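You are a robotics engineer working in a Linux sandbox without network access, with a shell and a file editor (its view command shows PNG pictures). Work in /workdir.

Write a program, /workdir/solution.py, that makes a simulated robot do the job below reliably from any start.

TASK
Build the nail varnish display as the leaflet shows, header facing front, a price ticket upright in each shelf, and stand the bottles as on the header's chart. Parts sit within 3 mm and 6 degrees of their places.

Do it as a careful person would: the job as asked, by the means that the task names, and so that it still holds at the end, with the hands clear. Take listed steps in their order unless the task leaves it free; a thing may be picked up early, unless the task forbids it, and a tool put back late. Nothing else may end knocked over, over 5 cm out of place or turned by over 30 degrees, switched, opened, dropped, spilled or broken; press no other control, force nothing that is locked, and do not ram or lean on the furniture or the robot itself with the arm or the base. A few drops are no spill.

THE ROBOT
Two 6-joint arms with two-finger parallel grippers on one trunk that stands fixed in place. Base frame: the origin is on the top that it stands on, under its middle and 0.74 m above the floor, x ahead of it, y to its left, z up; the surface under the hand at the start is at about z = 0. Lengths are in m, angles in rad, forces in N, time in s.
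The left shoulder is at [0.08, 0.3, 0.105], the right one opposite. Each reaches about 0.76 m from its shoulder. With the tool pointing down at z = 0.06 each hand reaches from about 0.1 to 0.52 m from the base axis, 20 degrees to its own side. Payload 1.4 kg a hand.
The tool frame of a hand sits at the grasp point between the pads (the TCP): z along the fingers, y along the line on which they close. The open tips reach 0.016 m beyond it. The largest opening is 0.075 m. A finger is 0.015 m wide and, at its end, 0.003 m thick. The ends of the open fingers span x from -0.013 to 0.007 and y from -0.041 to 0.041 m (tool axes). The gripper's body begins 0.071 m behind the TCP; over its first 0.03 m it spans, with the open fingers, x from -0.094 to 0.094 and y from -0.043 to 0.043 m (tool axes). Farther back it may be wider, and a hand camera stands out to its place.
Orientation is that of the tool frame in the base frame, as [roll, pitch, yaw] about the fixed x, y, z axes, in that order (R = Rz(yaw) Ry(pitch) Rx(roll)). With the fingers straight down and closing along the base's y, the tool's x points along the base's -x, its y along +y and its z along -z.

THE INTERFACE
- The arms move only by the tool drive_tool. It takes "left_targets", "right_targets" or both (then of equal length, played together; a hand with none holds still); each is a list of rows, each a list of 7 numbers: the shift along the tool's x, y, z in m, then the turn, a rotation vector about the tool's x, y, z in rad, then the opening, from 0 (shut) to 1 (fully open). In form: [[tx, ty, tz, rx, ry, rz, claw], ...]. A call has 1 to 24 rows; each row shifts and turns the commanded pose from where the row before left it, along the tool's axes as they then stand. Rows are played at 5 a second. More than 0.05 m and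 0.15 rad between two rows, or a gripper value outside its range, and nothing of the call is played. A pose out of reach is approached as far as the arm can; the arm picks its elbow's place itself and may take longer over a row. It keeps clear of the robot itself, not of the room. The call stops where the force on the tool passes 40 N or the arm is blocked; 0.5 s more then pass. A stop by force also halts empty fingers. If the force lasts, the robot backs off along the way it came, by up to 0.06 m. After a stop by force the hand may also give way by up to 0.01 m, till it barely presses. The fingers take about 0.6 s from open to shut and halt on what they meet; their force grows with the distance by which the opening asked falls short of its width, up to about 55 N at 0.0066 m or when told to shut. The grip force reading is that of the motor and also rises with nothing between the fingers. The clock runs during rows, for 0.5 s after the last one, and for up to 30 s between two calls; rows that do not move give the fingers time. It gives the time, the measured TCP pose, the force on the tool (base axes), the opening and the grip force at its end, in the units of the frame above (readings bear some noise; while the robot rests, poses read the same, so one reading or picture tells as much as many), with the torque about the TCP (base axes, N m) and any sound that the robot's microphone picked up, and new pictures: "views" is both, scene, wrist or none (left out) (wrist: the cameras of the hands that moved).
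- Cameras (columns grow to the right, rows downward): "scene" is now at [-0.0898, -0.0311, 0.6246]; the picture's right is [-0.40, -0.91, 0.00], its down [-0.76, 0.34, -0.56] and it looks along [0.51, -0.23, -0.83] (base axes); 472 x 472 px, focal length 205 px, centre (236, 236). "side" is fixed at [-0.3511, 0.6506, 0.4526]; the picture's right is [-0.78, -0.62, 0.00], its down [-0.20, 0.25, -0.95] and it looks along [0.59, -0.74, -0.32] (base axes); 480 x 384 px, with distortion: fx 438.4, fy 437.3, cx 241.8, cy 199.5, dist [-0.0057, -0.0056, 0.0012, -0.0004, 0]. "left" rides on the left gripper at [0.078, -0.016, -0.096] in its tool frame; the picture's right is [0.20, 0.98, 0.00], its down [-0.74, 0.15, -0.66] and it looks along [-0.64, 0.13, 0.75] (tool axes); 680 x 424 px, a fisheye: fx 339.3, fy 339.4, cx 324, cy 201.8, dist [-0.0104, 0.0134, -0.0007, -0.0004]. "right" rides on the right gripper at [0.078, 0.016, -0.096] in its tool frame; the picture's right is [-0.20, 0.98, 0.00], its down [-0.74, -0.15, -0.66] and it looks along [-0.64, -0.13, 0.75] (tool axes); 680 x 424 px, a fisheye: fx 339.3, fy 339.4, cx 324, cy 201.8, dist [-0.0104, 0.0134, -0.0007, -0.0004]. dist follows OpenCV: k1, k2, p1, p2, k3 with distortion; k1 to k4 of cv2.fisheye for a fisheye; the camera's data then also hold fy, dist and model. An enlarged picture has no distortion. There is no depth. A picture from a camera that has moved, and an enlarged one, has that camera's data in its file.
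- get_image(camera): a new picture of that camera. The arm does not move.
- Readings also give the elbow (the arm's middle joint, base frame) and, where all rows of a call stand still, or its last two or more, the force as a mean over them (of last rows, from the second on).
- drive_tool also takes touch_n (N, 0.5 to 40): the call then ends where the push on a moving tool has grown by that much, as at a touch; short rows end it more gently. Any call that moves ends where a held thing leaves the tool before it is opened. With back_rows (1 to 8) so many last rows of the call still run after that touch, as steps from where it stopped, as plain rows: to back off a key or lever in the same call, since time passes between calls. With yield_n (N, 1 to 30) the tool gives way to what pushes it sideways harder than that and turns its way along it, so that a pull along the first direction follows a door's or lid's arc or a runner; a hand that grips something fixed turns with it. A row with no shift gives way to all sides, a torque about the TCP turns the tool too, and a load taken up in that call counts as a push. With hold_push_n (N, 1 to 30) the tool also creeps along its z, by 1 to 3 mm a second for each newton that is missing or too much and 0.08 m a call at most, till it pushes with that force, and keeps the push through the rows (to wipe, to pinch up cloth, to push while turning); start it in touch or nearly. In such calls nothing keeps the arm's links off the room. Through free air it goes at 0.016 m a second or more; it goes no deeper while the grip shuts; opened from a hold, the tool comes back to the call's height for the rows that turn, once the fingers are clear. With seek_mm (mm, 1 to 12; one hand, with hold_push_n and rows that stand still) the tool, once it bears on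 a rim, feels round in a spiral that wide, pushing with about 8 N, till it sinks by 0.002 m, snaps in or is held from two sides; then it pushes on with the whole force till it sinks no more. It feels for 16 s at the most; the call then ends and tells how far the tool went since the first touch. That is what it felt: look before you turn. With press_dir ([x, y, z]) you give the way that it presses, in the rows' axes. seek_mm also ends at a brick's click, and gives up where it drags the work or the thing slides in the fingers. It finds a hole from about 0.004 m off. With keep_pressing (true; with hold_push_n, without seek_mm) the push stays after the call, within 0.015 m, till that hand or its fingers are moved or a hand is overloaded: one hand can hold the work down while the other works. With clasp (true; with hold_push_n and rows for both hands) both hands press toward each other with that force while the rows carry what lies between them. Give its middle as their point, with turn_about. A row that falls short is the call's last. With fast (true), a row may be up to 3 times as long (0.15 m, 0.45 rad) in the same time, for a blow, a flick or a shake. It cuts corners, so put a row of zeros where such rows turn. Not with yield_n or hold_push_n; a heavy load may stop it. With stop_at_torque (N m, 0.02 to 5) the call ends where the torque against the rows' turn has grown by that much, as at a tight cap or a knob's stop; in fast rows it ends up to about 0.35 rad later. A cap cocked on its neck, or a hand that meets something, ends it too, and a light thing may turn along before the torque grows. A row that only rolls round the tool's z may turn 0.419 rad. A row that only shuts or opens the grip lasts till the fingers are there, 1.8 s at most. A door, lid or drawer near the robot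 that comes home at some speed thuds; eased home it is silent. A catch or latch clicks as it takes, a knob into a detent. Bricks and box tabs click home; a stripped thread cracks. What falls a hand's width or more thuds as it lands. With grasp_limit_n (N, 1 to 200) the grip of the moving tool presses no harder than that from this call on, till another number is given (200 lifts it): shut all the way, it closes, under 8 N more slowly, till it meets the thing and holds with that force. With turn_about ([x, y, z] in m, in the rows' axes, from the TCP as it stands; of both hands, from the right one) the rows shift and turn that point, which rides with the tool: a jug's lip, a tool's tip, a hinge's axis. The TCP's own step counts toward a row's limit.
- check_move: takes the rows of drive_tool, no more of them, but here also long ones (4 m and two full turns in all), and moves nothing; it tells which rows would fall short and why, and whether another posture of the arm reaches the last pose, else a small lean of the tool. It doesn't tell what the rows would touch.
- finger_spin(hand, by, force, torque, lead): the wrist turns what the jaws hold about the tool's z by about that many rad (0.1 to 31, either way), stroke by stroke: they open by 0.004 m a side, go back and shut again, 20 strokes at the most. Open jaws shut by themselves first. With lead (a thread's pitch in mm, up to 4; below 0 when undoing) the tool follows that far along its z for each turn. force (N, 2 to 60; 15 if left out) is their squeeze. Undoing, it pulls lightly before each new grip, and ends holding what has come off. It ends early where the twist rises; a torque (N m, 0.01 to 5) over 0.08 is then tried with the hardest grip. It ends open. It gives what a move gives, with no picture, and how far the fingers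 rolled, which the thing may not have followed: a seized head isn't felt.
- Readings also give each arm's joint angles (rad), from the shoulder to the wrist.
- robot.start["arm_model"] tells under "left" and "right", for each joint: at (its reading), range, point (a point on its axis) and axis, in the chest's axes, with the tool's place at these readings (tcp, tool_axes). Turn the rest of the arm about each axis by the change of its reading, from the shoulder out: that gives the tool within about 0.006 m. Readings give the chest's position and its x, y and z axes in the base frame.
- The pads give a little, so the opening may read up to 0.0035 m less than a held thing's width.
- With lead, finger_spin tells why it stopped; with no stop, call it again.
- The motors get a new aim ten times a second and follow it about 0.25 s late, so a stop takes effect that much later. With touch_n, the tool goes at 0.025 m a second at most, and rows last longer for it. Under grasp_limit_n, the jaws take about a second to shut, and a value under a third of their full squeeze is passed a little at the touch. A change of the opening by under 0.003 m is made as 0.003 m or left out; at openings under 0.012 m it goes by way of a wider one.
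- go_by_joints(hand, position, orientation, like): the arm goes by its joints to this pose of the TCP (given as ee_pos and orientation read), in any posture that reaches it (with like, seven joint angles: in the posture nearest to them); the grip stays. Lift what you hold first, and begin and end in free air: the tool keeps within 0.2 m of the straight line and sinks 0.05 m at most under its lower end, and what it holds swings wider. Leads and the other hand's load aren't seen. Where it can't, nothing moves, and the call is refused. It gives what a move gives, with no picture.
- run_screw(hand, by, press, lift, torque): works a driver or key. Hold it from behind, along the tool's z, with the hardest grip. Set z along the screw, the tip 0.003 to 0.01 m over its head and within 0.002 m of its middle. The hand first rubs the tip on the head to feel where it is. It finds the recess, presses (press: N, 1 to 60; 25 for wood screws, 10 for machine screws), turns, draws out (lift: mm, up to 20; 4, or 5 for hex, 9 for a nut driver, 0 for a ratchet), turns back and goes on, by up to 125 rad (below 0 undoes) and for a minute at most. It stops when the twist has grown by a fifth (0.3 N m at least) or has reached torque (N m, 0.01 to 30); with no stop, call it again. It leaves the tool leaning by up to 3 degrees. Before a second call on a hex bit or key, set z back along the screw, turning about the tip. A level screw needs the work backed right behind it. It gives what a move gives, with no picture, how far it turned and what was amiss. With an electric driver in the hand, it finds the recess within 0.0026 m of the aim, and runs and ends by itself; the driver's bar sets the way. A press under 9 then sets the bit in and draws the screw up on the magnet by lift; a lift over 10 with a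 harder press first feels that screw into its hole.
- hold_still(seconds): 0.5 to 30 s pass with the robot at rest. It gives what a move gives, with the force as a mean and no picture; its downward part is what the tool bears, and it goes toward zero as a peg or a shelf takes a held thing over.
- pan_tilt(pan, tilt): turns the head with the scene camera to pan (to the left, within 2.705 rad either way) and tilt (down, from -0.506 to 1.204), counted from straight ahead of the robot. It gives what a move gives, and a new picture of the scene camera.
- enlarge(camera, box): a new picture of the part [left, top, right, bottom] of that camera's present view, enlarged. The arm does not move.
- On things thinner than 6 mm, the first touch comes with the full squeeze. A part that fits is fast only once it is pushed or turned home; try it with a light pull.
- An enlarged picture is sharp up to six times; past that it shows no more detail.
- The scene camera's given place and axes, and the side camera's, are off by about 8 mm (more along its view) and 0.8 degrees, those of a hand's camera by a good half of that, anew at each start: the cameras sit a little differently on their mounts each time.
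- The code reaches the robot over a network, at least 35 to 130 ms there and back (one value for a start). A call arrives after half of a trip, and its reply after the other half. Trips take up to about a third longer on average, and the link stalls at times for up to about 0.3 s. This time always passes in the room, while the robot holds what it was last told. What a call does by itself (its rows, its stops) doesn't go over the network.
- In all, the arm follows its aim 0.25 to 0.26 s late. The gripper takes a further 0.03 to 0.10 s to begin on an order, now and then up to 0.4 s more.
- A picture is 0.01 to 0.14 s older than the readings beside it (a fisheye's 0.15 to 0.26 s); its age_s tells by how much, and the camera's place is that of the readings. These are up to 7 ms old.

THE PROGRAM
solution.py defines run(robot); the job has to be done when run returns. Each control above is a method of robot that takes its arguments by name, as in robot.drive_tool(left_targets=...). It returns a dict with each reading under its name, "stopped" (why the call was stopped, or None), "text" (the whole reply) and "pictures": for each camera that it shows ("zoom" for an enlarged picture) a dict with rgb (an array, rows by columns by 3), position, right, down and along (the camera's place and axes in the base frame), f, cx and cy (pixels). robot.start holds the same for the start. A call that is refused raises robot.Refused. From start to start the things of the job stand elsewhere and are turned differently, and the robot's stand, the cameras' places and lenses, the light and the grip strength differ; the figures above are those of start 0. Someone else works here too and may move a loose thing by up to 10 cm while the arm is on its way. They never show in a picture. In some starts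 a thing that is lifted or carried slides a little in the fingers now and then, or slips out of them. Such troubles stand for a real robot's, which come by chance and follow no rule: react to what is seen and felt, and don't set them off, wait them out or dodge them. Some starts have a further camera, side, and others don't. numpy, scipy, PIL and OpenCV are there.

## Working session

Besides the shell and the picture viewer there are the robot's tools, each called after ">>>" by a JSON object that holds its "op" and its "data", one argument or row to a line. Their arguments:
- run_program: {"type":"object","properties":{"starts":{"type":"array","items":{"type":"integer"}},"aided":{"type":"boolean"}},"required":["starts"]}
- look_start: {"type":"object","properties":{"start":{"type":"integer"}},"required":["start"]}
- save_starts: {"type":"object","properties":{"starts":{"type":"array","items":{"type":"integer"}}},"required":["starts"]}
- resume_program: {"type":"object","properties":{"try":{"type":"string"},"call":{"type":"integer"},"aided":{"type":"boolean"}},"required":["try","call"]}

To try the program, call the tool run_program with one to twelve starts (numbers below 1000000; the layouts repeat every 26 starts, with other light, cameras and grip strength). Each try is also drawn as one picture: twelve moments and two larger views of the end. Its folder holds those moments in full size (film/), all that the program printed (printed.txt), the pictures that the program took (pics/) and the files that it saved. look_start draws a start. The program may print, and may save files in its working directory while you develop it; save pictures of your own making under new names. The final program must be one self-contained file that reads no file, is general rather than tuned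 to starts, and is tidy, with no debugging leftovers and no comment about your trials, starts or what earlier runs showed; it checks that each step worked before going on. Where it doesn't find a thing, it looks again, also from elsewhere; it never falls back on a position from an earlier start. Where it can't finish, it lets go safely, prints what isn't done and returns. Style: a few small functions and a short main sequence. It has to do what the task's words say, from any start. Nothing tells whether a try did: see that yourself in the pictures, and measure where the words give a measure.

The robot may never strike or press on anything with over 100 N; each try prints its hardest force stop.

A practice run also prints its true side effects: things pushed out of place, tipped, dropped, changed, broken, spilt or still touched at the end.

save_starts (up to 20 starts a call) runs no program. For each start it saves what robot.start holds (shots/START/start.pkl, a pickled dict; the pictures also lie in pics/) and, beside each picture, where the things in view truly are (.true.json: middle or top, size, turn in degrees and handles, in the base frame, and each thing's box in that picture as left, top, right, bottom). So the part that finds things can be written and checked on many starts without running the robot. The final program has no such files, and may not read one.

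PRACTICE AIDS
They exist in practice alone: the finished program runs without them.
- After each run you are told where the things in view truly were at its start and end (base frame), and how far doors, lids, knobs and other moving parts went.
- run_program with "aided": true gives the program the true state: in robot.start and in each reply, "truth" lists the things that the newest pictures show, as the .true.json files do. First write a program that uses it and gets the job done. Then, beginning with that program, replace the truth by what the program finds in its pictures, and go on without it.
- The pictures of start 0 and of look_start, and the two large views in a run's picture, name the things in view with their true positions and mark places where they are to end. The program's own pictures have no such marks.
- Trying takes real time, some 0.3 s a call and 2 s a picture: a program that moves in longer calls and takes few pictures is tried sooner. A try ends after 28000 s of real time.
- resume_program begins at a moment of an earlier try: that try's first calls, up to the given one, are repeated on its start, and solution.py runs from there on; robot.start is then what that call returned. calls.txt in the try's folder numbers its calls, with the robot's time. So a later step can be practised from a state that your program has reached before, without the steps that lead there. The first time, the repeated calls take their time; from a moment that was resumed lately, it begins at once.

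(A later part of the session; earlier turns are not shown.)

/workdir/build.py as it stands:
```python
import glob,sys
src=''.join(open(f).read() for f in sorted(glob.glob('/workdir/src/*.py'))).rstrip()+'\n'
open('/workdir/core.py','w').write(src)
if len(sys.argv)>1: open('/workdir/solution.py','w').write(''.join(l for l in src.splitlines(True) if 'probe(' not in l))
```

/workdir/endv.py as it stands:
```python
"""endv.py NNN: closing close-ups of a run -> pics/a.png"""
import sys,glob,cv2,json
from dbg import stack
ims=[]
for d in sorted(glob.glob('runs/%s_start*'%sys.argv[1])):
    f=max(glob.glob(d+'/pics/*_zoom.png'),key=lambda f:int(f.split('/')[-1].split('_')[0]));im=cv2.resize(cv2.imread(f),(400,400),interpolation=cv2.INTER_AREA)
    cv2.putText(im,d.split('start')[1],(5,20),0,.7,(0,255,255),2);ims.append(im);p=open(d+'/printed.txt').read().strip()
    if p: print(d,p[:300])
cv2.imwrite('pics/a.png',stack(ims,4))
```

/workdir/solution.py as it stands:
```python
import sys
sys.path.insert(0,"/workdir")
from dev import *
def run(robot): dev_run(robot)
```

```bash
cd /workdir && cat src/7_skills.py src/8_job.py; cat dev.py
```

```text
# ---------------------------------------------------------------- handling

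HOSTS = {'shelf': 'side', 'header': 'side', 'ticket': 'shelf', 'bottle': 'shelf'}
GROPES = np.outer([0, 1, -1, 2, -2, 0], [4 * MM, 2.2 * MM])  # beside its aim, where the header is tried along and across its slots
PRESSED = -3 * MM  # the level to which a part is pushed into its seat
WIGGLE = np.array([np.sqrt(np.sin(t)) * np.array([5 * MM * np.cos(4 * t), 5 * MM * np.sin(4 * t), 0, 0, 0, DEG * np.sin(3 * t)])
                   for t in np.linspace(0, 3.14, 20)])


def grab(world, move):
    """Looks at the thing from just before the grasp, and closes the fingers on it; gives the tool's pose there."""
    arm, thing = move.arm, move.thing
    arm.grip(move.opening)
    travel(world, arm, approach(arm, thing.kind, move.start @ move.first_turn @ move.grasp))
    neighbours = [other for other in world.movable(thing) if distance(other.pose, thing.pose) < .1]
    thing.vagueness = np.inf
    thing.sure = world.look(arm, [thing] + neighbours)[1][thing].quality > GOOD_FIT
    goal, change = thing.pose @ move.first_turn @ move.grasp, offset(move.start, thing.pose)
    if not thing.sure or np.linalg.norm(change[:3]) > 10 * MM or np.linalg.norm(change[3:]) > 5 * DEG or arm.leeway(arm.solve(goal)) < 0:
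        raise Trouble(f'the {thing.kind} is not where it was')
    arm.settle(arm.tool_at(approach(arm, thing.kind, backed(goal, -4 * MM))), 2.5 * MM)
    free_bias = arm.bias
    arm.settle(goal, 3.5 * MM)
    if distance(arm.tool, goal) < 5 * MM:
        arm.grip(0, 8 if thing.kind == 'ticket' and move.width > 10 * MM else 200)
    if not arm.holds(move.width) or arm.gap > move.width + 3 * MM:
        arm.bias, thing.sure = free_bias, False
        release(arm, move)
        raise Trouble(f'the fingers missed the {thing.kind}')
    return goal


def pick(world, move):
    """Takes a thing and lifts it clear of its holder."""
    arm, thing, goal = move.arm, move.thing, grab(world, move)
    world.holders, thing.racked, thing.seat = np.vstack([world.holders, thing.holder]), False, None
    arm.load, arm.hold, arm.pinch = thing, inv(move.grasp), (move.width, move.opening)
    arm.glide(arm.line(4 * MM, arm.tool_at(lifted(arm, thing.kind, thing.pose, goal))))
    sight(world, move)


def drag(world, move):
    """The base is too heavy to hang from one rail, so that rail is only eased up, and the base is drawn over the table."""
    arm, base = move.arm, world.base
    grab(world, move)
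    tools = slide(base.pose, move.target) @ move.grasp
    try:
        arm.glide(arm.line(6 * MM, *raised(tools, 20 * MM), raised(tools[-1], 5 * MM)), 0)
    finally:
        world.shift_display(arm.tool @ inv(move.grasp))
        arm.glide([arm.solve(base.pose @ move.grasp)] * 3, 0)
        release(arm, move)
    base.sure, world.site = False, None
    world.look(arm, [])


def follow(world, move, hosts=()):
    """Checks on the load, and looks at the hosts as well; gives the fits."""
    arm, thing = move.arm, move.thing
    fits = world.look(arm, hosts)[1]
    if thing.kind == 'header':  # the hand's camera sees it edge-on
        from_afar = world.glance(arm, hosts)[1]
        fits = from_afar if thing in from_afar and from_afar[thing].quality > GOOD_FIT else fits
    if fits[thing].quality < GOOD_FIT and not arm.holds(move.width):
        arm.load = None
        world.remove(thing)
        raise Trouble(f'the {thing.kind} has left the fingers')
    return fits


def sight(world, move):
    """Looks at the load and at the parts that form its seat; gives where the load has to go."""
    kind, number = move.thing.kind, move.seat
    if number is None:
        follow(world, move)
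        return move.target
    hosts = [host for host in world.of(HOSTS.get(kind)) if host.seat is not None
             and (host.kind == 'side' or abs(SEATS['shelf'][host.seat][1, 3] - SEATS[kind][number][1, 3]) < 20 * MM)]
    fits, seat = follow(world, move, hosts), world.seat(kind, number)
    if fits[world.base].quality < LOST_FIT and fits[world.base].seen > .2:
        world.base.sure = False
        raise Trouble('the display is not where it was')
    shifts = [offset(seat, host.pose @ inv(SEATS[host.kind][host.seat]) @ SEATS[kind][number])
              for host in hosts if fits[host].quality > GOOD_FIT and fits[host].seen > .15]
    return seat @ twist(np.mean(shifts or [np.zeros(6)], 0) * [1, 1, 1, 0, 0, 1])


def slanted(way):
    """A ticket goes in with the corner on one side ahead; it drops level when it is let go."""
    return frame(X * way * 21.6 * MM, Y * way * 8 * DEG) @ frame(-X * way * 22.6 * MM)


def lower(world, move, way, swing, scatter):
    """Feels the load down into its seat; gives how high it stays. Where it is held up it is wiggled, or else aimed anew."""
    def tool(level, wiggle=0):
        snug = X * way * 4 * MM * (top < rim)  # once its corner is in, a ticket is drawn against that end of the slot
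        return target @ frame(Z * level + snug) @ twist(aside + wiggle) @ turn @ inv(arm.hold)

    def miss():
        return offset(target, arm.tool @ arm.hold @ inv(turn))

    arm, rim, target = move.arm, GRASPS[move.thing.kind].rim, sight(world, move)
    top, lifting, aside, misses = rim + 4 * MM, True, np.zeros(6), np.zeros(2, int)
    while top > PRESSED and misses.max() < 5:
        turn = frame([*GROPES[misses, [0, 1]] * (move.thing.kind == 'header'), 0]) @ slanted(way) @ move.last_turn
        goal = max(min(top, rim) - 8 * MM, PRESSED)
        first = [top] if lifting else [min(top + MM, 5 * MM - miss()[2])] * abs(way)
        arm.glide(arm.line(2 * MM, *map(tool, first + [goal] * 3), swing=swing * int(top > rim)))
        landing, enough = miss(), max(goal, -MM) + 3.2 * MM
        probe(arm, goal, miss(), aside, way)
        if landing[2] > enough:
            target = sight(world, move)
            probe(arm, goal, miss(), aside, way)
            if not way or landing[2] < rim - 4 * MM:
                arm.glide(arm.solve(tool(landing[2], WIGGLE)) - 6 * MM * arm.give())
        top, lifting = goal, bool(min(landing[2], miss()[2]) > enough)
        if lifting:
            on_rim = int(landing[2] > rim - 8 * MM)
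            top = max(landing[2], rim * on_rim) + 5 * MM
            misses[on_rim] += 1
            aside[:2] = np.clip(aside[:2] - landing[:2] / 2 + RANDOM.normal(0, scatter, 2), -3 * MM, 3 * MM)
    return miss()[2]


def astray(thing, target):
    """How far, at the most, the foot of a thing is from where it would be at the target."""
    balls = SHAPES[thing.kind].balls
    foot = balls[balls[:, 2] < balls[:, 2].min() + MM, :3]
    return np.linalg.norm(apply(thing.pose, foot) - apply(target, foot), axis=1).max()


def place(world, move):
    """Brings the load to its target and lets go once it is seen to be in."""
    arm, thing, grasps = move.arm, move.thing, GRASPS[move.thing.kind]

    def tool(level, way):
        return target @ frame(Z * level - Y * grasps.shy) @ slanted(way) @ move.last_turn @ inv(arm.hold)

    def ease(way):
        joints = arm.solve(np.array([tool(0, way), tool(grasps.hover, way)]))
        return min(arm.leeway(joints).min() / 5, clearance(world, arm, joints, arm.gap, world.boxes(thing)).min())

    target, fitted = move.target, move.seat is not None or len(SHAPES[thing.kind].holder)
    way = max((-1, 1), key=ease) if thing.kind == 'ticket' else 0
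    travel(world, arm, arm.solve(tool(grasps.hover, way)))
    swing = max((-1, 1), key=lambda side: clearance(world, arm, arm.aimed + side * SWING[0], arm.gap, world.boxes(thing), True))
    for scatter in np.array([.35, .7, 1, 1.2]) * MM:
        target = sight(world, move)
        if arm.leeway(arm.solve(tool(grasps.hover, way))) < -.5 * DEG:
            raise Trouble(f'the {thing.kind} has slid too far in the fingers')
        arm.settle(tool(grasps.hover, way), (1.5 if fitted else 3) * MM, swing)
        if lower(world, move, way, swing, scatter) < (4 if fitted else 8) * MM:
            target = sight(world, move)
            if astray(thing, target @ slanted(way) @ move.last_turn) < (5 if way else 7) * MM or not fitted:
                break
        arm.glide(arm.line(3 * MM, raised(arm.tool, 8 * MM), tool(grasps.hover, way)))
    else:
        raise Trouble(f'the {thing.kind} does not go in')
    arm.glide([arm.joints] * 2, 0)
    release(arm, move)
    thing.seat, thing.vagueness, thing.pose = move.seat, np.inf, thing.pose if move.seat is None else target
    fit = world.look(arm, [thing])[1][thing]
    thing.sure = fit.quality > LOST_FIT or fit.seen < .15


def release(arm, move):
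    arm.load = None
    arm.grip(move.opening)
    arm.glide(arm.line(5 * MM, arm.tool_at(approach(arm, move.thing.kind, arm.tool))))


def let_go(arm):
    """Lowers a load that cannot be placed until it rests on something, and opens the fingers."""
    if arm.load:
        with suppress(Trouble):
            arm.play(arm.line(8 * MM, raised(arm.tool, -arm.load.pose[2, 3] - 20 * MM)), touch_n=12)
        arm.load = None
        arm.grip(arm.pinch[1])


def next_try(world, move, home, tries):
    """For the load as it now lies in the fingers: a move to its target, or else back home, or else to a free spot."""
    movable = move.thing in world.movable()
    for target, seat in [(move.target, move.seat)] * (tries < 2) + [(home, None)] * (tries < 4 or not movable):
        retry = best_move(world, [move.thing], target if seat is None else world.seat(move.thing.kind, seat))
        retry.seat = seat
        if retry.cost < CLEARING:
            return retry
    return relay(world, move.thing) if movable else retry


def carry(world, move):
    """Makes a move, and sees to it that the hand ends empty."""
    arm, home, seat = move.arm, move.thing.levelled, move.seat
    for tries in range(7):
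        try:
            if arm.load is None:
                pick(world, move)
            if tries or arm.leeway(arm.solve(raised(move.target, GRASPS[move.thing.kind].hover) @ move.last_turn @ inv(arm.hold))) < DEG:
                move = next_try(world, move, home, tries)
            place(world, move)
            break
        except Trouble:
            if arm.load is None:
                raise
            follow(world, move)
    if arm.load or move.seat != seat:
        raise Trouble(f'the {move.thing.kind} has not reached its place')

# ---------------------------------------------------------------- the job

def fold(arm):
    """Lifts an arm from where it starts and folds it away."""
    start = arm.aimed
    lifted = start + np.array([0, -15, 10, 5, 0, 0]) * DEG
    corners = [start, lifted, np.r_[start[0], PARKED[1:]], PARKED]
    arm.glide(np.vstack([between(a, b, 22 * MM)[1:] for a, b in zip(corners, corners[1:])]), 0)


def calibrate(world, arm):
    """Has an arm look at the base from many sides. An arm that gets too few good views is not used."""
    visited, good = [PARKED], 0
    for reach in (.33, .33, .3, .25, .25, .3, .22, .22, .3, .36, .4, .44, .48, .5):
        joints, scores = viewpoints(world, arm, apply(world.base.pose, grid((-.06, .06), (-.06, .06), [.03])), reach)
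        if len(joints) and good < 8:
            visited.append(joints[np.argmax(scores + .5 * np.linalg.norm(joints[:, None] - visited, axis=-1).min(1))])
            with suppress(Trouble):
                travel(world, arm, visited[-1])
                if world.base_has_gone():
                    park(world)
                    world.survey()
                else:
                    good += world.look(arm)[1][world.base].quality > GOOD_FIT
            arm.calibrated = good > 3


def inspect(world, points, subject=None):
    """Looks at the points from the best place that a hand can get to, if there is any."""
    views = [(score - .6 * reach, arm, joints) for arm in world.ready_arms for reach in (.22, .3, .42)
             for joints, score in zip(*viewpoints(world, arm, points, reach, subject))]
    for _, arm, joints in sorted(views, key=lambda view: -view[0])[:45:15]:
        with suppress(Trouble):
            travel(world, arm, joints)
            return world.look(arm)[0]


def search(world, unsearched):
    """Looks at the likeliest of the places that the scene camera left open; gives those that remain."""
    fellows = boxes_of_all(thing for thing in world.things if thing.kind in world.missing() and thing.seat is None)
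    promise = 1 / (.03 + box_distance(unsearched, fellows if len(fellows) else world.boxes()))
    near = np.linalg.norm(unsearched[:, None] - unsearched, axis=-1) < .07
    patch = near[np.argmax(np.sqrt(near.sum(1)) * promise)]
    view = inspect(world, unsearched[patch] + Z * .01)
    seen = patch & view.sees(unsearched + Z * .01, world.boxes()) if view else patch
    return unsearched[~(seen if seen.sum() > 3 else patch)]


def confirm(world, thing):
    """Looks at a doubtful find, or at the header's chart. What three looks do not confirm is forgotten."""
    if thing.sure and thing.kind == 'header':
        inspect(world, apply(thing.pose, CHART - Y * 2 * MM))
    else:
        inspect(world, apply(thing.pose, SHAPES[thing.kind].balls[:, :3]), thing)
    thing.inspections = 0 if thing.sure else thing.inspections + 1
    if thing.inspections > 2 and thing is not world.base:
        world.remove(thing)


def take_stock(world):
    """Looks round until every part is known, and has been seen from two sides."""
    unsearched = []
    for _ in range(25):
        if world.doubtful():
            confirm(world, world.doubtful()[0])
        elif world.missing():
            unsearched = search(world, unsearched if len(unsearched) else world.room.hiding_places(world.boxes()))
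    world.align_scene()
    world.map_room()


def park(world):
    for arm in world.arms:
        if abs(arm.aimed - PARKED).max() > 3 * DEG:
            travel(world, arm, PARKED)


def refresh(world):
    """Looks the table over anew if anything has gone from where it was."""
    if world.missing() or not all(thing.sure for thing in world.things if thing.seat is None):
        park(world)
        world.survey()
        world.base.sure = True
    if world.missing() or world.doubtful():
        take_stock(world)
    if world.missing() or world.doubtful():
        world.setbacks += 2
        raise Trouble('not found: ' + ', '.join(world.missing() + [thing.kind for thing in world.doubtful()]))


def persist(world, step, *details):
    """Repeats a step until it tells that there is nothing left to do, and bears a few setbacks."""
    world.setbacks = 0
    for _ in range(20):
        try:
            refresh(world)
            if step(world, *details):
                return
        except Trouble:
            world.setbacks += 1
            if world.setbacks > 8 or any(arm.load for arm in world.arms):
                raise
    raise Trouble('no headway')


def set_up_base(world):
    """Draws the base to where the arms can build on it, and makes room round it."""
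    if world.site is None:
        world.site = choose_site(world)
    if distance(world.base.pose, world.site) > 5 * MM or abs(offset(world.base.pose, world.site)[5]) > 3 * DEG:
        move = next_move(world, [world.base], world.site)
        return (drag if move.thing is world.base else carry)(world, move)
    for thing in hemmed_in(world):
        return carry(world, unblocked(world, relay(world, thing)))
    return True


def fill_seat(world, kind, number):
    thing = world.seated(kind, number)
    if thing and astray(thing, world.seat(kind, number)) < 6 * MM:
        return True
    if thing:
        thing.seat = None
    if (kind, number) == STEPS[0] and distance(world.site, world.base.pose) > 20 * MM:  # the bare base has been shifted
        world.site = None
        return persist(world, set_up_base)
    world.site = world.base.pose
    things = [thing] if thing else [world.bottle_seats()[number]] if kind == 'bottle' else world.loose(kind)
    carry(world, next_move(world, things, world.seat(kind, number), number))
    if kind == 'ticket' and (ticket := world.seated(kind, number)):  # only its face shows whether it is level
        inspect(world, apply(ticket.pose, SHAPES[kind].balls[:, :3]), ticket)


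def get_ready(world):
    """Folds the arms away, surveys the table, calibrates the arms on the base, and finds the other parts."""
    for arm in world.arms:
        fold(arm)
    world.survey()
    for pan in (-.2, -.6, .2):
        if not world.of('base'):
            world.robot.pan_tilt(pan=pan, tilt=1.)
            world.survey()
    if not world.of('base'):
        raise Trouble('not found: base')
    for arm in world.arms[::-1]:
        calibrate(world, arm)
        world.map_room()
    take_stock(world)


def review(world):
    """Looks the display over with the hands clear. A part that is plainly not in its seat does not count as done."""
    park(world)
    view = world.close_up(world.things)[0]
    for thing, fit in world.observe(view, [thing for thing in world.things if thing.seat is not None]).items():
        if fit.plain and fit.quality < LOST_FIT:
            world.remove(thing)


def withdraw(world):
    """Empties the hands and folds the arms away, as far as that can be done safely."""
    for arm in world.arms:
        with suppress(Trouble):
            let_go(arm)
    with suppress(Trouble):
        if world.room:
            park(world)


def run(robot):
    world = World(robot)
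    try:
        get_ready(world)
        persist(world, set_up_base)
        for kind, number in STEPS:
            persist(world, fill_seat, kind, number)
        review(world)
    except (Trouble, robot.Refused) as trouble:
        print('Stopped:', trouble)
    withdraw(world)
    if world.empty_seats():
        print('Not done:', ', '.join(f'{kind} {number + 1}' for kind, number in world.empty_seats()))
"""dev hooks: log.txt, overlays in looks/, checkpoints"""
from dbg import *
import re
SEEN=set();T0=time.time();S=dict(calls=0,t=0,n=0,truth=None)
def log(*a): print('%4.0f %4.0f c%d'%(time.time()-T0,S['t'],S['calls']),*a,file=open('log.txt','a'))
class Rob:
    def __init__(s,r): s.r=r;s.start=r.start;s.Refused=r.Refused
    def __getattr__(s,n):
        def f(**k):
            S['calls']+=1;d=getattr(s.r,n)(**k);S['t']=d.get('time_s',S['t'])
            if d.get('truth'): S['truth']=d['truth']
            if d.get('stopped'): log('STOPPED',d['stopped'])
            for l in d['text'].splitlines():
                key=re.sub(r'[-0-9.]+','',l)[:25]
                if 'sound' in l.lower() or 'heard' in l.lower() or 'short' in l.lower() or key not in SEEN and S['n']>2 and not l.startswith(('left','right','time','chest','head')): log('TEXT',l[:200])
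                SEEN.add(key)
            S['last']=d
            if S['t']>S.setdefault('t0',S['t'])+2300: raise RuntimeError('dev time cap')
            return d
        return f
def overlay(w,view,fits,name):
    im=bgr(view)
    for t,f in fits.items():
        if f.seen>0:
            draw(view,t.kind,f.pose,im,w.boxes(t),(0,255,0) if f.quality>GOOD_FIT else (0,0,255))
    os.makedirs('looks',exist_ok=True);cv2.imwrite('looks/'+name+'.jpg',im)
_look=World.look
def look(w,arm,*a,**k):
    before=list(w.things);pre=dict(things=[(t.kind,t.pose,t.seat) for t in w.things],hold=arm.hold,tool=arm.tool)
    view,fits=_look(w,arm,*a,**k);S['n']+=1;name='%03d'%S['n']
    overlay(w,view,fits,name)
    pickle.dump(dict(rgb=cv2.imencode('.png',S['last']['pictures']['zoom']['rgb'])[1],pose=view.pose,focal=view.focal,centre=view.centre,balls=view.balls,pre=pre,fits=[(t.kind,f.pose,f.quality,t.seat,t is arm.load) for t,f in fits.items()],boxes=[w.boxes(t) for t in fits],truth=S['truth'],tool=arm.tool),open('looks/'+name+'.pkl','wb'))
    log('look',name,arm.name,' '.join('%s%s:%.2f/%.2f'%(t.kind[:2],'*' if t is arm.load else '' if t.seat is None else t.seat,f.quality,f.seen) for t,f in fits.items() if f.seen>.05 and (len(fits)<6 or f.quality<GOOD_FIT and f.seen>.3 or t.kind=='base')),'LOST '+' '.join(t.kind for t in before if t not in w.things) if len(w.things)<len(before) else '')
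    return view,fits
World.look=look
_glance=World.glance
def glance(w,arm,things):
    pre=arm.hold;pre_things=[(t.kind,t.pose,t.seat) for t in w.things];pose0=[None];_sv=World.scene_view
    view,fits=_glance(w,arm,things);S['n']+=1;name='%03dg'%S['n']
    given=w.scene_error@camera_pose(S['last']['pictures']['zoom'])
    f2=dict(fits);f2[w.base]=copy.copy(fits[w.base]);f2[w.base].pose=view.pose@inv(given)@fits[w.base].pose
    overlay(w,view,f2,name)
    pickle.dump(dict(rgb=cv2.imencode('.png',S['last']['pictures']['zoom']['rgb'])[1],pose=view.pose,focal=view.focal,centre=view.centre,balls=view.balls,pre=dict(things=pre_things,hold=pre,tool=arm.tool),fits=[(t.kind,f.pose,f.quality,t.seat,t is arm.load) for t,f in f2.items()],boxes=[w.boxes(t) for t in fits],truth=S['truth'],tool=arm.tool),open('looks/'+name+'.pkl','wb'))
    log('glance',name,' '.join('%s%s:%.2f/%.2f'%(t.kind[:2],'*' if t is arm.load else '' if t.seat is None else t.seat,f.quality,f.seen) for t,f in fits.items()),'base',fmt(offset(w.base.pose,fits[w.base].pose)),'| load',fmt(offset(pre,arm.hold)),'|',' '.join('%.1f'%(apply(inv(w.seat('side',t.seat))@f.pose,[0,.07,.1])[0]/MM) for t,f in fits.items() if t.kind=='side'))
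    return view,fits
World.glance=glance
_survey=World.survey
def survey(w):
    _survey(w);v=w.room.view;im=bgr(v)
    for t in w.things: draw(v,t.kind,t.pose,im,w.boxes(t))
    S['n']+=1;os.makedirs('looks',exist_ok=True);cv2.imwrite('looks/%03ds.jpg'%S['n'],im);log('survey missing',w.missing())
World.survey=survey
def compare(w,truth):
    out=[]
    for t in truth:
        k=kind_of(t['name']);P=true_pose(t);c=w.of(k)
        if c:
            b=min(c,key=lambda x:distance(x.pose,P));d=(b.pose[:3,3]-P[:3,3])/MM;out.append('%s(%.0f,%.0f)'%(k[:2],d[0],d[1]))
    log('err',' '.join(out))
core.print=lambda *a: log('PRINT',*a)
def hook(name,after=None,before=None,owner=core):
    f=getattr(owner,name)
    def g(*a,**k):
        t=time.time()
        if before: before(*a,**k)
        try: r=f(*a,**k)
        except Trouble as e:
            if not getattr(e,'said',0): e.said=1;log('TROUBLE in',name,e)
            raise
        if time.time()-t>15 and name in('route','next_move','choose_site'): log(name,'took %.0f'%(time.time()-t))
        if after: after(r,*a,**k)
        return r
    setattr(owner,name,g)
    if owner is core: globals()[name]=g
for n in ('route','grab','pick','drag','sight','refresh','carry'): hook(n)
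def say_move(m,w,*a): log('MOVE',m.thing.kind,m.seat,m.arm.name,'%.1f'%m.cost,pp(m.start),'->',pp(m.target),'pad(%.0f %.0f %.0f) w%.0f tilt %.0f'%(*(m.grasp@[0,0,.008,1])[:3]/MM,m.width/MM,np.arccos(-m.grasp[2,2])/DEG*np.sign(m.grasp[2,0]*-1)))
hook('next_move');hook('unblocked',say_move)
hook('lower',lambda r,*d: log('  lower %.1f'%(r/MM),'calls',S['calls']-S['c0']),lambda *a: S.update(c0=S['calls']))
hook('place',lambda r,w,m: log('  placed',fmt(offset((w.seat(m.thing.kind,m.seat) if m.seat is not None else m.target@m.last_turn),m.thing.pose))),lambda w,m: log('  gap %.1f hold'%(m.arm.gap/MM),fmt(offset(np.eye(4),m.grasp@m.arm.hold))))
hook('choose_site',lambda r,w: log('SITE',pp(r)))
hook('take_stock',lambda r,w: (compare(w,S['truth0']),log('scene error',fmt(offset(np.eye(4),w.scene_error)))))
hook('settle',lambda r,a,goal,*x: log('  settle',S['calls']-S['c1'],fmt(offset(goal,a.tool)),'bias',fmt(a.bias)) if distance(goal,a.tool)>3.5*MM else 0,lambda *a: S.update(c1=S['calls']),Arm)
class Enough(BaseException): pass
def checkpoint(w,count=1):
    save_world(w,'w%d.pkl'%S['calls']);log('CHECKPOINT');S['steps']=S.get('steps',999)-count
    if S['steps']<0: raise Enough
_play=Arm.play
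def play(a,path,**k):
    try: _play(a,path,**k)
    finally:
        f=lambda x: ' '.join('%.2f'%v for v in x)
        print(S['calls'],a.name,len(path),'|',f(path[-1]/DEG),'|',f((a.joints-path[-1])/DEG),'|',f(a.bias/np.repeat([MM,DEG],3)),'|',f(a.force),'| %.1f %d'%(a.gap/MM,a.load is not None),file=open('joints.txt','a'))
Arm.play=play
hook('persist',None,lambda w,step,*d: checkpoint(w,step is core.fill_seat) if step is not core.fill_seat or not w.seated(*d) else 0)
def begin(robot):
    r=Rob(robot);S['truth0']=robot.start.get('truth',[])
    if 'arm_model' in robot.start and robot.start['time_s']<.1: return World(r),True
    for l in open('/workdir/resume.txt').read().splitlines():
        name,steps=l.split();w=pickle.load(open('/workdir/'+name,'rb'))
        if all(np.linalg.norm(a.reading[:3,3]-robot.start[a.name+'_ee_pos'])<.02 for a in w.arms): break
    else: raise RuntimeError('no checkpoint matches')
    S['steps']=int(steps);S['calls']=int(name.split('/w')[-1][:-4]);log('RESUME',name);w=load_world('/workdir/'+name,r)
    for a in w.arms: a.read(robot.start)
    return w,False
def dev_run(robot):
    import traceback
    w,fresh=begin(robot);S['w']=w
    if not fresh: core.get_ready=lambda w: setattr(w,'site',w.base.pose if any(t.seat is not None for t in w.things) else None)
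    try: exec(compile(SRC,'run','exec'),vars(core),dict(world=w,robot=w.robot))
    except Exception: log('CRASH',traceback.format_exc()[-1500:])
    except Enough: return
    S['steps']=999;checkpoint(w)
import inspect as _i,textwrap
SRC=textwrap.dedent(''.join(l for l in _i.getsourcelines(core.run)[0][1:] if 'World(' not in l))
def probe(arm,goal,landing,aside,way):
    log('   peck goal %.0f'%(goal/MM),fmt(landing),'aside',np.round(aside[:2]/MM,1),'way',way)
core.probe=probe
```

```bash
cd /workdir && python3 build.py && python3 -c "import core" && cat sumr.py
```

```text
"""short summary of runs: python3 sumr.py 024"""
import sys,glob,re,collections
for d in sorted(glob.glob('/workdir/runs/%s_*'%sys.argv[1]),key=lambda d:int(d.split('start')[-1])%26):
    try: L=open(d+'/log.txt').read().splitlines()
    except FileNotFoundError: print(d,'no log');continue
    s=int(d.split('start')[-1]);last=[l for l in L if re.match(r' *\d+ +\d+ c',l)][-1].split()
    low=collections.defaultdict(list);k=None;ev=[]
    for l in L:
        p=l.split()
        if len(p)<4: continue
        if p[3]=='MOVE':
            k=p[4][:2]
            if p[5]=='None': ev.append('%s aside-%s'%(p[2],p[4]))
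        if p[3]=='lower': low[k].append(p[6]+('' if float(p[4])<4 else '!'))
        if p[3] in('TROUBLE','PRINT','CRASH','STOPPED') or 'LOST' in l or p[3]=='TEXT' and 'stopped' not in l: ev.append(p[2]+' '+(' '.join(p[3:])[:70] if 'LOST' not in l else l[l.index('LOST'):]).replace('TROUBLE in','T').replace('the ',''))
    print('== %d (L%d) real %s sim %s'%(s,s%26,last[0],last[1]),' '.join('%s:%s'%(k,','.join(v)) for k,v in low.items()))
    n=int(sys.argv[2]) if len(sys.argv)>2 else 6
    for e in ev if len(ev)<=n else ev[:n-2]+['... %d more'%(len(ev)-n)]+ev[-2:]: print('    ',e)
```

>>> {"op": "run_program", "data": {
  "starts": [262,321,323,324,325,327,328,334],
  "aided": true
}}

```text
start 262: the program ran to its end; ended at 1569 s after 1022 calls; force stops 0; side effects: none; picture: runs/049_start262/film.png
truly, at the start (base frame, m): black display base middle [0.31, -0.213, 0.013], turned 0.0 degrees; purple stepped side middle [0.436, -0.379, 0.062], turned -92.0 degrees; purple stepped side middle [0.435, -0.435, 0.062], turned -92.0 degrees; white shelf bar middle [0.115, -0.061, 0.008], turned 80.0 degrees; white shelf bar middle [0.264, -0.033, 0.008], turned 27.0 degrees; white shelf bar middle [0.524, -0.159, 0.008], turned -32.0 degrees; pink header card middle [0.41, 0.036, 0.074], turned -95.0 degrees; yellow price ticket middle [0.397, -0.504, 0.023], turned -106.0 degrees; yellow price ticket middle [0.446, -0.518, 0.023], turned -106.0 degrees; yellow price ticket middle [0.494, -0.531, 0.023], turned -106.0 degrees; red nail varnish middle [0.344, -0.502, 0.033], turned -112.0 degrees; pink nail varnish middle [0.142, -0.354, 0.033], turned -69.0 degrees; orange nail varnish middle [0.148, -0.587, 0.033], turned -118.0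 degrees; yellow nail varnish middle [0.31, -0.347, 0.033], turned 96.0 degrees; green nail varnish middle [0.149, -0.257, 0.033], turned -57.0 degrees; teal nail varnish middle [0.297, -0.547, 0.033], turned -114.0 degrees
truly, at the end (base frame, m): black display base middle [0.312, -0.196, 0.013], turned -22.0 degrees; purple stepped side middle [0.248, -0.17, 0.063], turned -22.0 degrees; purple stepped side middle [0.378, -0.222, 0.063], turned -22.0 degrees; white shelf bar middle [0.292, -0.247, 0.039], turned -22.0 degrees; white shelf bar middle [0.308, -0.205, 0.067], turned -22.0 degrees; white shelf bar middle [0.326, -0.162, 0.095], turned -22.0 degrees; pink header card middle [0.339, -0.131, 0.159], turned -22.0 degrees; yellow price ticket middle [0.321, -0.176, 0.109], turned -22.0 degrees; yellow price ticket middle [0.303, -0.22, 0.081], turned -22.0 degrees; yellow price ticket middle [0.287, -0.261, 0.053], turned 158.0 degrees; red nail varnish middle [0.258, -0.226, 0.069], turned -56.0 degrees; pink nail varnish middle [0.295, -0.242, 0.069], turned -121.0 degrees; orange nail varnish middle [0.331, -0.256, 0.069], turned 19.0 degrees; yellow nail varnish middle [0.274, -0.184, 0.097], turned 114.0 degrees; green nail varnish middle [0.31, -0.199, 0.097], turned -138.0 degrees; teal nail varnish middle [0.348, -0.214, 0.097], turned -7.0 degrees

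start 321: the program ran to its end; ended at 1506 s after 1006 calls; force stops 0; side effects: none; picture: runs/049_start321/film.png
truly, at the start (base frame, m): black display base middle [0.338, -0.215, 0.013], turned -91.0 degrees; purple stepped side middle [0.417, -0.374, 0.062], turned -77.0 degrees; purple stepped side middle [0.429, -0.429, 0.062], turned -77.0 degrees; white shelf bar middle [0.144, -0.075, 0.008], turned 20.0 degrees; white shelf bar middle [0.204, 0.072, 0.008], turned 180.0 degrees; white shelf bar middle [0.365, 0.03, 0.008], turned -84.0 degrees; pink header card middle [0.482, -0.04, 0.074], turned -109.0 degrees; yellow price ticket middle [0.377, -0.555, 0.023], turned -102.0 degrees; yellow price ticket middle [0.426, -0.565, 0.023], turned -102.0 degrees; yellow price ticket middle [0.475, -0.576, 0.023], turned -102.0 degrees; red nail varnish middle [0.312, -0.47, 0.033], turned -93.0 degrees; pink nail varnish middle [0.188, -0.493, 0.033], turned -60.0 degrees; orange nail varnish middle [0.277, -0.619, 0.033], turned -119.0 degrees; yellow nail varnish middle [0.293, -0.349, 0.033], turned -106.0 degrees; green nail varnish middle [0.184, -0.275, 0.033], turned -48.0 degrees; teal nail varnish middle [0.314, -0.572, 0.033], turned -80.0 degrees
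truly, at the end (base frame, m): black display base middle [0.338, -0.215, 0.013], turned -91.0 degrees; purple stepped side middle [0.339, -0.145, 0.063], turned -91.0 degrees; purple stepped side middle [0.337, -0.285, 0.063], turned -91.0 degrees; white shelf bar middle [0.375, -0.215, 0.095], turned -91.0 degrees; white shelf bar middle [0.329, -0.215, 0.067], turned -91.0 degrees; white shelf bar middle [0.283, -0.214, 0.039], turned -91.0 degrees; pink header card middle [0.407, -0.216, 0.159], turned -91.0 degrees; yellow price ticket middle [0.359, -0.214, 0.109], turned -91.0 degrees; yellow price ticket middle [0.313, -0.214, 0.081], turned 89.0 degrees; yellow price ticket middle [0.267, -0.213, 0.053], turned 89.0 degrees; red nail varnish middle [0.29, -0.174, 0.069], turned -48.0 degrees; pink nail varnish middle [0.289, -0.214, 0.069], turned 42.0 degrees; orange nail varnish middle [0.289, -0.254, 0.069], turned -49.0 degrees; yellow nail varnish middle [0.336, -0.175, 0.097], turned -158.0 degrees; green nail varnish middle [0.334, -0.215, 0.097], turned -99.0 degrees; teal nail varnish middle [0.335, -0.255, 0.097], turned -29.0 degrees

start 323: the program ran to its end; ended at 1601 s after 1095 calls; force stops 0; side effects: none; picture: runs/049_start323/film.png
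truly, at the start (base frame, m): black display base middle [0.403, -0.223, 0.013], turned -88.0 degrees; purple stepped side middle [0.427, -0.372, 0.062], turned -90.0 degrees; purple stepped side middle [0.427, -0.428, 0.062], turned -90.0 degrees; white shelf bar middle [0.175, -0.132, 0.008], turned -111.0 degrees; white shelf bar middle [0.132, 0.056, 0.008], turned 131.0 degrees; white shelf bar middle [0.376, 0.024, 0.008], turned 55.0 degrees; pink header card middle [0.566, 0.015, 0.074], turned -60.0 degrees; yellow price ticket middle [0.402, -0.562, 0.023], turned -76.0 degrees; yellow price ticket middle [0.45, -0.55, 0.023], turned -76.0 degrees; yellow price ticket middle [0.499, -0.538, 0.023], turned -76.0 degrees; red nail varnish middle [0.282, -0.471, 0.033], turned -86.0 degrees; pink nail varnish middle [0.136, -0.358, 0.033], turned -74.0 degrees; orange nail varnish middle [0.164, -0.57, 0.033], turned -24.0 degrees; yellow nail varnish middle [0.226, -0.277, 0.033], turned -62.0 degrees; green nail varnish middle [0.267, -0.339, 0.033], turned -127.0 degrees; teal nail varnish middle [0.318, -0.522, 0.033], turned 62.0 degrees
truly, at the end (base frame, m): black display base middle [0.403, -0.223, 0.013], turned -88.0 degrees; purple stepped side middle [0.405, -0.293, 0.063], turned -88.0 degrees; purple stepped side middle [0.401, -0.153, 0.063], turned -88.0 degrees; white shelf bar middle [0.44, -0.222, 0.095], turned -88.0 degrees; white shelf bar middle [0.347, -0.225, 0.039], turned -88.0 degrees; white shelf bar middle [0.394, -0.223, 0.067], turned -88.0 degrees; pink header card middle [0.472, -0.222, 0.159], turned -88.0 degrees; yellow price ticket middle [0.424, -0.223, 0.109], turned -88.0 degrees; yellow price ticket middle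 [0.378, -0.222, 0.081], turned 92.0 degrees; yellow price ticket middle [0.332, -0.224, 0.053], turned 92.0 degrees; red nail varnish middle [0.352, -0.185, 0.069], turned -19.0 degrees; pink nail varnish middle [0.354, -0.224, 0.069], turned -163.0 degrees; orange nail varnish middle [0.356, -0.264, 0.069], turned 57.0 degrees; yellow nail varnish middle [0.399, -0.183, 0.097], turned -22.0 degrees; green nail varnish middle [0.4, -0.222, 0.097], turned -69.0 degrees; teal nail varnish middle [0.402, -0.263, 0.097], turned 114.0 degrees

start 324: the program ran to its end; ended at 1886 s after 1272 calls; force stops 0; side effects: none; picture: runs/049_start324/film.png
truly, at the start (base frame, m): black display base middle [0.385, 0.1, 0.013], turned -13.0 degrees; purple stepped side middle [0.418, -0.086, 0.062], turned -79.0 degrees; purple stepped side middle [0.429, -0.141, 0.062], turned -79.0 degrees; white shelf bar middle [0.156, 0.09, 0.008], turned -111.0 degrees; white shelf bar middle [0.199, 0.383, 0.008], turned 159.0 degrees; white shelf bar middle [0.402, 0.354, 0.008], turned -88.0 degrees; pink header card middle [0.582, 0.251, 0.074], turned -52.0 degrees; yellow price ticket middle [0.39, -0.277, 0.023], turned -62.0 degrees; yellow price ticket middle [0.434, -0.254, 0.023], turned -62.0 degrees; yellow price ticket middle [0.478, -0.231, 0.023], turned -62.0 degrees; red nail varnish middle [0.302, -0.156, 0.033], turned -100.0 degrees; pink nail varnish middle [0.14, -0.059, 0.033], turned -122.0 degrees; orange nail varnish middle [0.156, -0.217, 0.033], turned -63.0 degrees; yellow nail varnish middle [0.321, -0.037, 0.033], turned -78.0 degrees; green nail varnish middle [0.244, -0.04, 0.033], turned -82.0 degrees; teal nail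 varnish middle [0.317, -0.243, 0.033], turned -112.0 degrees
truly, at the end (base frame, m): black display base middle [0.385, 0.1, 0.013], turned -13.0 degrees; purple stepped side middle [0.453, 0.084, 0.063], turned -13.0 degrees; purple stepped side middle [0.317, 0.116, 0.063], turned -13.0 degrees; white shelf bar middle [0.371, 0.046, 0.039], turned -14.0 degrees; white shelf bar middle [0.393, 0.136, 0.095], turned -13.0 degrees; white shelf bar middle [0.383, 0.091, 0.067], turned -13.0 degrees; pink header card middle [0.401, 0.168, 0.159], turned -13.0 degrees; yellow price ticket middle [0.38, 0.077, 0.081], turned -13.0 degrees; yellow price ticket middle [0.39, 0.121, 0.109], turned -13.0 degrees; yellow price ticket middle [0.369, 0.031, 0.053], turned -14.0 degrees; red nail varnish middle [0.334, 0.062, 0.069], turned -59.0 degrees; pink nail varnish middle [0.372, 0.052, 0.069], turned -134.0 degrees; orange nail varnish middle [0.411, 0.042, 0.069], turned -4.0 degrees; yellow nail varnish middle [0.347, 0.107, 0.097], turned -38.0 degrees; green nail varnish middle [0.385, 0.097, 0.097], turned -101.0 degrees; teal nail varnish middle [0.423, 0.089, 0.097], turned -93.0 degrees

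start 325: the program ran to its end; ended at 1501 s after 1030 calls; force stops 0; side effects: none; picture: runs/049_start325/film.png
truly, at the start (base frame, m): black display base middle [0.35, -0.099, 0.013], turned -90.0 degrees; purple stepped side middle [0.432, -0.247, 0.062], turned -83.0 degrees; purple stepped side middle [0.439, -0.302, 0.062], turned -83.0 degrees; white shelf bar middle [0.235, 0.107, 0.008], turned -6.0 degrees; white shelf bar middle [0.158, -0.068, 0.008], turned -65.0 degrees; white shelf bar middle [0.595, -0.027, 0.008], turned -139.0 degrees; pink header card middle [0.452, 0.16, 0.074], turned -104.0 degrees; yellow price ticket middle [0.38, -0.446, 0.023], turned -70.0 degrees; yellow price ticket middle [0.427, -0.429, 0.023], turned -70.0 degrees; yellow price ticket middle [0.474, -0.412, 0.023], turned -70.0 degrees; red nail varnish middle [0.325, -0.365, 0.033], turned -84.0 degrees; pink nail varnish middle [0.182, -0.336, 0.033], turned -86.0 degrees; orange nail varnish middle [0.137, -0.467, 0.033], turned -103.0 degrees; yellow nail varnish middle [0.192, -0.203, 0.033], turned -66.0 degrees; green nail varnish middle [0.247, -0.228, 0.033], turned -110.0 degrees; teal nail varnish middle [0.311, -0.43, 0.033], turned -97.0 degrees
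truly, at the end (base frame, m): black display base middle [0.35, -0.099, 0.013], turned -90.0 degrees; purple stepped side middle [0.351, -0.169, 0.063], turned -90.0 degrees; purple stepped side middle [0.35, -0.029, 0.063], turned -90.0 degrees; white shelf bar middle [0.387, -0.098, 0.095], turned -90.0 degrees; white shelf bar middle [0.295, -0.099, 0.039], turned -89.0 degrees; white shelf bar middle [0.341, -0.098, 0.067], turned -89.0 degrees; pink header card middle [0.42, -0.098, 0.159], turned -90.0 degrees; yellow price ticket middle [0.371, -0.097, 0.109], turned 90.0 degrees; yellow price ticket middle [0.326, -0.098, 0.081], turned 91.0 degrees; yellow price ticket middle [0.279, -0.1, 0.053], turned 91.0 degrees; red nail varnish middle [0.301, -0.059, 0.069], turned -43.0 degrees; pink nail varnish middle [0.302, -0.099, 0.069], turned 39.0 degrees; orange nail varnish middle [0.302, -0.139, 0.069], turned 20.0 degrees; yellow nail varnish middle [0.347, -0.058, 0.097], turned -63.0 degrees; green nail varnish middle [0.348, -0.099, 0.097], turned -169.0 degrees; teal nail varnish middle [0.348, -0.138, 0.097], turned -81.0 degrees

start 327: the program ran to its end; ended at 1730 s after 1096 calls; force stops 0; side effects: none; picture: runs/049_start327/film.png
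truly, at the start (base frame, m): black display base middle [0.342, -0.104, 0.013], turned -81.0 degrees; purple stepped side middle [0.423, -0.283, 0.062], turned -95.0 degrees; purple stepped side middle [0.418, -0.339, 0.062], turned -95.0 degrees; white shelf bar middle [0.15, 0.14, 0.008], turned -130.0 degrees; white shelf bar middle [0.159, -0.138, 0.008], turned 63.0 degrees; white shelf bar middle [0.617, 0.089, 0.008], turned 106.0 degrees; pink header card middle [0.496, 0.129, 0.074], turned -76.0 degrees; yellow price ticket middle [0.354, -0.407, 0.023], turned -107.0 degrees; yellow price ticket middle [0.402, -0.422, 0.023], turned -107.0 degrees; yellow price ticket middle [0.449, -0.436, 0.023], turned -107.0 degrees; red nail varnish middle [0.19, -0.312, 0.033], turned -115.0 degrees; pink nail varnish middle [0.213, -0.361, 0.033], turned -76.0 degrees; yellow nail varnish middle [0.296, -0.244, 0.033], turned -78.0 degrees; green nail varnish middle [0.247, -0.27, 0.033], turned -94.0 degrees; teal nail varnish middle [0.292, -0.38, 0.033], turned -94.0 degrees; blue nail varnish middle [0.323, -0.496, 0.033], turned 145.0 degrees
truly, at the end (base frame, m): black display base middle [0.342, -0.104, 0.013], turned -81.0 degrees; purple stepped side middle [0.353, -0.173, 0.063], turned -81.0 degrees; purple stepped side middle [0.332, -0.035, 0.063], turned -81.0 degrees; white shelf bar middle [0.287, -0.112, 0.039], turned -81.0 degrees; white shelf bar middle [0.333, -0.106, 0.067], turned -81.0 degrees; white shelf bar middle [0.378, -0.099, 0.095], turned -81.0 degrees; pink header card middle [0.408, -0.094, 0.159], turned -81.0 degrees; yellow price ticket middle [0.272, -0.115, 0.053], turned -81.0 degrees; yellow price ticket middle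 [0.364, -0.102, 0.109], turned 99.0 degrees; yellow price ticket middle [0.317, -0.107, 0.081], turned 98.0 degrees; red nail varnish middle [0.287, -0.071, 0.069], turned -31.0 degrees; pink nail varnish middle [0.294, -0.112, 0.069], turned -5.0 degrees; orange nail varnish middle [0.299, -0.15, 0.069], turned -78.0 degrees; yellow nail varnish middle [0.333, -0.064, 0.097], turned -86.0 degrees; green nail varnish middle [0.339, -0.104, 0.097], turned -51.0 degrees; teal nail varnish middle [0.345, -0.144, 0.097], turned -14.0 degrees

start 328: the program ran to its end; ended at 1488 s after 1019 calls; force stops 0; side effects: none; picture: runs/049_start328/film.png
truly, at the start (base frame, m): black display base middle [0.363, -0.202, 0.013], turned -90.0 degrees; purple stepped side middle [0.423, -0.348, 0.062], turned -87.0 degrees; purple stepped side middle [0.426, -0.404, 0.062], turned -87.0 degrees; white shelf bar middle [0.141, -0.107, 0.008], turned 20.0 degrees; white shelf bar middle [0.33, 0.045, 0.008], turned -83.0 degrees; white shelf bar middle [0.591, -0.16, 0.008], turned 135.0 degrees; pink header card middle [0.436, 0.001, 0.074], turned -64.0 degrees; yellow price ticket middle [0.371, -0.486, 0.023], turned -99.0 degrees; yellow price ticket middle [0.421, -0.494, 0.023], turned -99.0 degrees; yellow price ticket middle [0.47, -0.502, 0.023], turned -99.0 degrees; red nail varnish middle [0.287, -0.464, 0.033], turned -95.0 degrees; pink nail varnish middle [0.176, -0.406, 0.033], turned -95.0 degrees; orange nail varnish middle [0.356, -0.614, 0.033], turned -72.0 degrees; yellow nail varnish middle [0.202, -0.264, 0.033], turned 65.0 degrees; green nail varnish middle [0.159, -0.339, 0.033], turned -81.0 degrees; teal nail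 varnish middle [0.222, -0.475, 0.033], turned -89.0 degrees
truly, at the end (base frame, m): black display base middle [0.416, -0.184, 0.013], turned -91.0 degrees; purple stepped side middle [0.418, -0.114, 0.063], turned -91.0 degrees; purple stepped side middle [0.416, -0.254, 0.063], turned -91.0 degrees; white shelf bar middle [0.408, -0.183, 0.067], turned -91.0 degrees; white shelf bar middle [0.362, -0.183, 0.039], turned -91.0 degrees; white shelf bar middle [0.454, -0.185, 0.095], turned -91.0 degrees; pink header card middle [0.486, -0.185, 0.159], turned -91.0 degrees; yellow price ticket middle [0.346, -0.182, 0.053], turned -91.0 degrees; yellow price ticket middle [0.392, -0.182, 0.081], turned 89.0 degrees; yellow price ticket middle [0.438, -0.185, 0.108], turned 89.0 degrees; red nail varnish middle [0.369, -0.144, 0.069], turned -18.0 degrees; pink nail varnish middle [0.368, -0.184, 0.069], turned 3.0 degrees; orange nail varnish middle [0.368, -0.224, 0.069], turned -6.0 degrees; yellow nail varnish middle [0.415, -0.144, 0.097], turned 102.0 degrees; green nail varnish middle [0.413, -0.183, 0.097], turned -121.0 degrees; teal nail varnish middle [0.414, -0.224, 0.097], turned -66.0 degrees

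start 334: the program ran to its end; ended at 2034 s after 1251 calls; force stops 0; side effects: none; picture: runs/049_start334/film.png
truly, at the start (base frame, m): black display base middle [0.393, -0.317, 0.013], turned -176.0 degrees; purple stepped side middle [0.434, -0.456, 0.062], turned -95.0 degrees; purple stepped side middle [0.429, -0.512, 0.062], turned -95.0 degrees; white shelf bar middle [0.113, -0.101, 0.008], turned -67.0 degrees; white shelf bar middle [0.373, -0.087, 0.008], turned -87.0 degrees; white shelf bar middle [0.58, -0.079, 0.008], turned 88.0 degrees; pink header card middle [0.512, -0.064, 0.074], turned -86.0 degrees; yellow price ticket middle [0.383, -0.636, 0.023], turned -126.0 degrees; yellow price ticket middle [0.423, -0.665, 0.023], turned -126.0 degrees; yellow price ticket middle [0.464, -0.694, 0.023], turned -126.0 degrees; red nail varnish middle [0.183, -0.57, 0.033], turned 27.0 degrees; pink nail varnish middle [0.107, -0.51, 0.033], turned -105.0 degrees; orange nail varnish middle [0.109, -0.636, 0.033], turned -54.0 degrees; yellow nail varnish middle [0.192, -0.419, 0.033], turned -112.0 degrees; green nail varnish middle [0.273, -0.443, 0.033], turned -110.0 degrees; teal nail varnish middle [0.306, -0.57, 0.033], turned 154.0 degrees
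truly, at the end (base frame, m): black display base middle [0.393, -0.317, 0.013], turned -176.0 degrees; purple stepped side middle [0.324, -0.322, 0.063], turned -176.0 degrees; purple stepped side middle [0.463, -0.312, 0.063], turned -176.0 degrees; white shelf bar middle [0.39, -0.261, 0.039], turned -176.0 degrees; white shelf bar middle [0.392, -0.307, 0.067], turned -176.0 degrees; white shelf bar middle [0.396, -0.353, 0.095], turned -175.0 degrees; pink header card middle [0.399, -0.387, 0.159], turned -176.0 degrees; yellow price ticket middle [0.396, -0.337, 0.109], turned 5.0 degrees; yellow price ticket middle [0.391, -0.293, 0.081], turned -176.0 degrees; yellow price ticket middle [0.389, -0.245, 0.053], turned -176.0 degrees; red nail varnish middle [0.43, -0.264, 0.069], turned 91.0 degrees; pink nail varnish middle [0.391, -0.266, 0.069], turned -35.0 degrees; orange nail varnish middle [0.351, -0.27, 0.069], turned 2.0 degrees; yellow nail varnish middle [0.433, -0.31, 0.097], turned -146.0 degrees; green nail varnish middle [0.393, -0.313, 0.097], turned 149.0 degrees; teal nail varnish middle [0.353, -0.317, 0.097], turned 119.0 degrees
```

```bash
cd /workdir && python3 sumr.py 049 8 && python3 endv.py 049
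```

```text
== 262 (L2) real 1682 sim 1569 si:9,9 sh:7,7,7 he:18 ti:17,17,17 bo:12,7,7,7,7,12,7,7,7
     c130 aside-base
     c505 T grab ticket is not where it was
     c585 T grab ticket is not where it was
== 321 (L9) real 1459 sim 1505 si:9,9 sh:7,7,7 he:22 ti:17,17,7 bo:7,7,7,25,7,7,7,16,7
== 323 (L11) real 1620 sim 1601 si:18,23 sh:7,7,7 he:11 ti:12,17,26!,16 bo:16,7,7,16,7,7,7,12,7
     c605 T grab ticket is not where it was
== 324 (L12) real 1884 sim 1886 si:46!,55!,14,55!,9 sh:7,7,12 he:11 ti:7,12,26!,12 bo:7,16,7,25,7,7,7,7,16,16
     c650 T grab ticket is not where it was
     c659 T grab ticket is not where it was
     c664 T grab ticket is not where it was
     c671 T grab ticket is not where it was
     c680 T grab ticket is not where it was
     c915 T place bottle has slid too far in fingers
     c938 T carry bottle has not reached its place
     c1113 T grab bottle is not where it was
== 325 (L13) real 1435 sim 1501 si:14,9 sh:7,7,7 he:11 ti:7,7,17 bo:7,7,7,12,7,7,7,16,7,7,7
     c499 T grab ticket is not where it was
     c636 aside-bottle
     c672 aside-bottle
== 327 (L15) real 1762 sim 1730 si:14,18 sh:7,7,7,7 he:11 ti:12,7,17 bo:7,7,7,25,7,7,7,7,7
     c54 LOST bottle
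     c152 LOST bottle
     c178 LOST shelf
     c376 aside-shelf
     c533 T grab ticket is not where it was
     c641 T grab ticket is not where it was
== 328 (L16) real 1441 sim 1488 si:9,9 sh:7,7,7 he:11 ti:17,7,12 bo:7,7,16,7,7,16,16,7,7
     c499 T grab ticket is not where it was
== 334 (L22) real 2008 sim 2033 si:14,18 sh:7,7,7,7 he:11 ti:7,7,32!,38 bo:7,7,7,16,7,25,7,7,25
     c340 STOPPED stopped in row 7 (right hand): held thing left tool; t
     c340 T place right arm: stopped in row 7 (right hand): held th
     c341 T carry shelf has left fingers
     c403 aside-shelf
     c556 T grab ticket is not where it was
     c561 T grab ticket is not where it was
     ... 2 more
     c698 T grab ticket is not where it was
     c705 T grab ticket is not where it was
```

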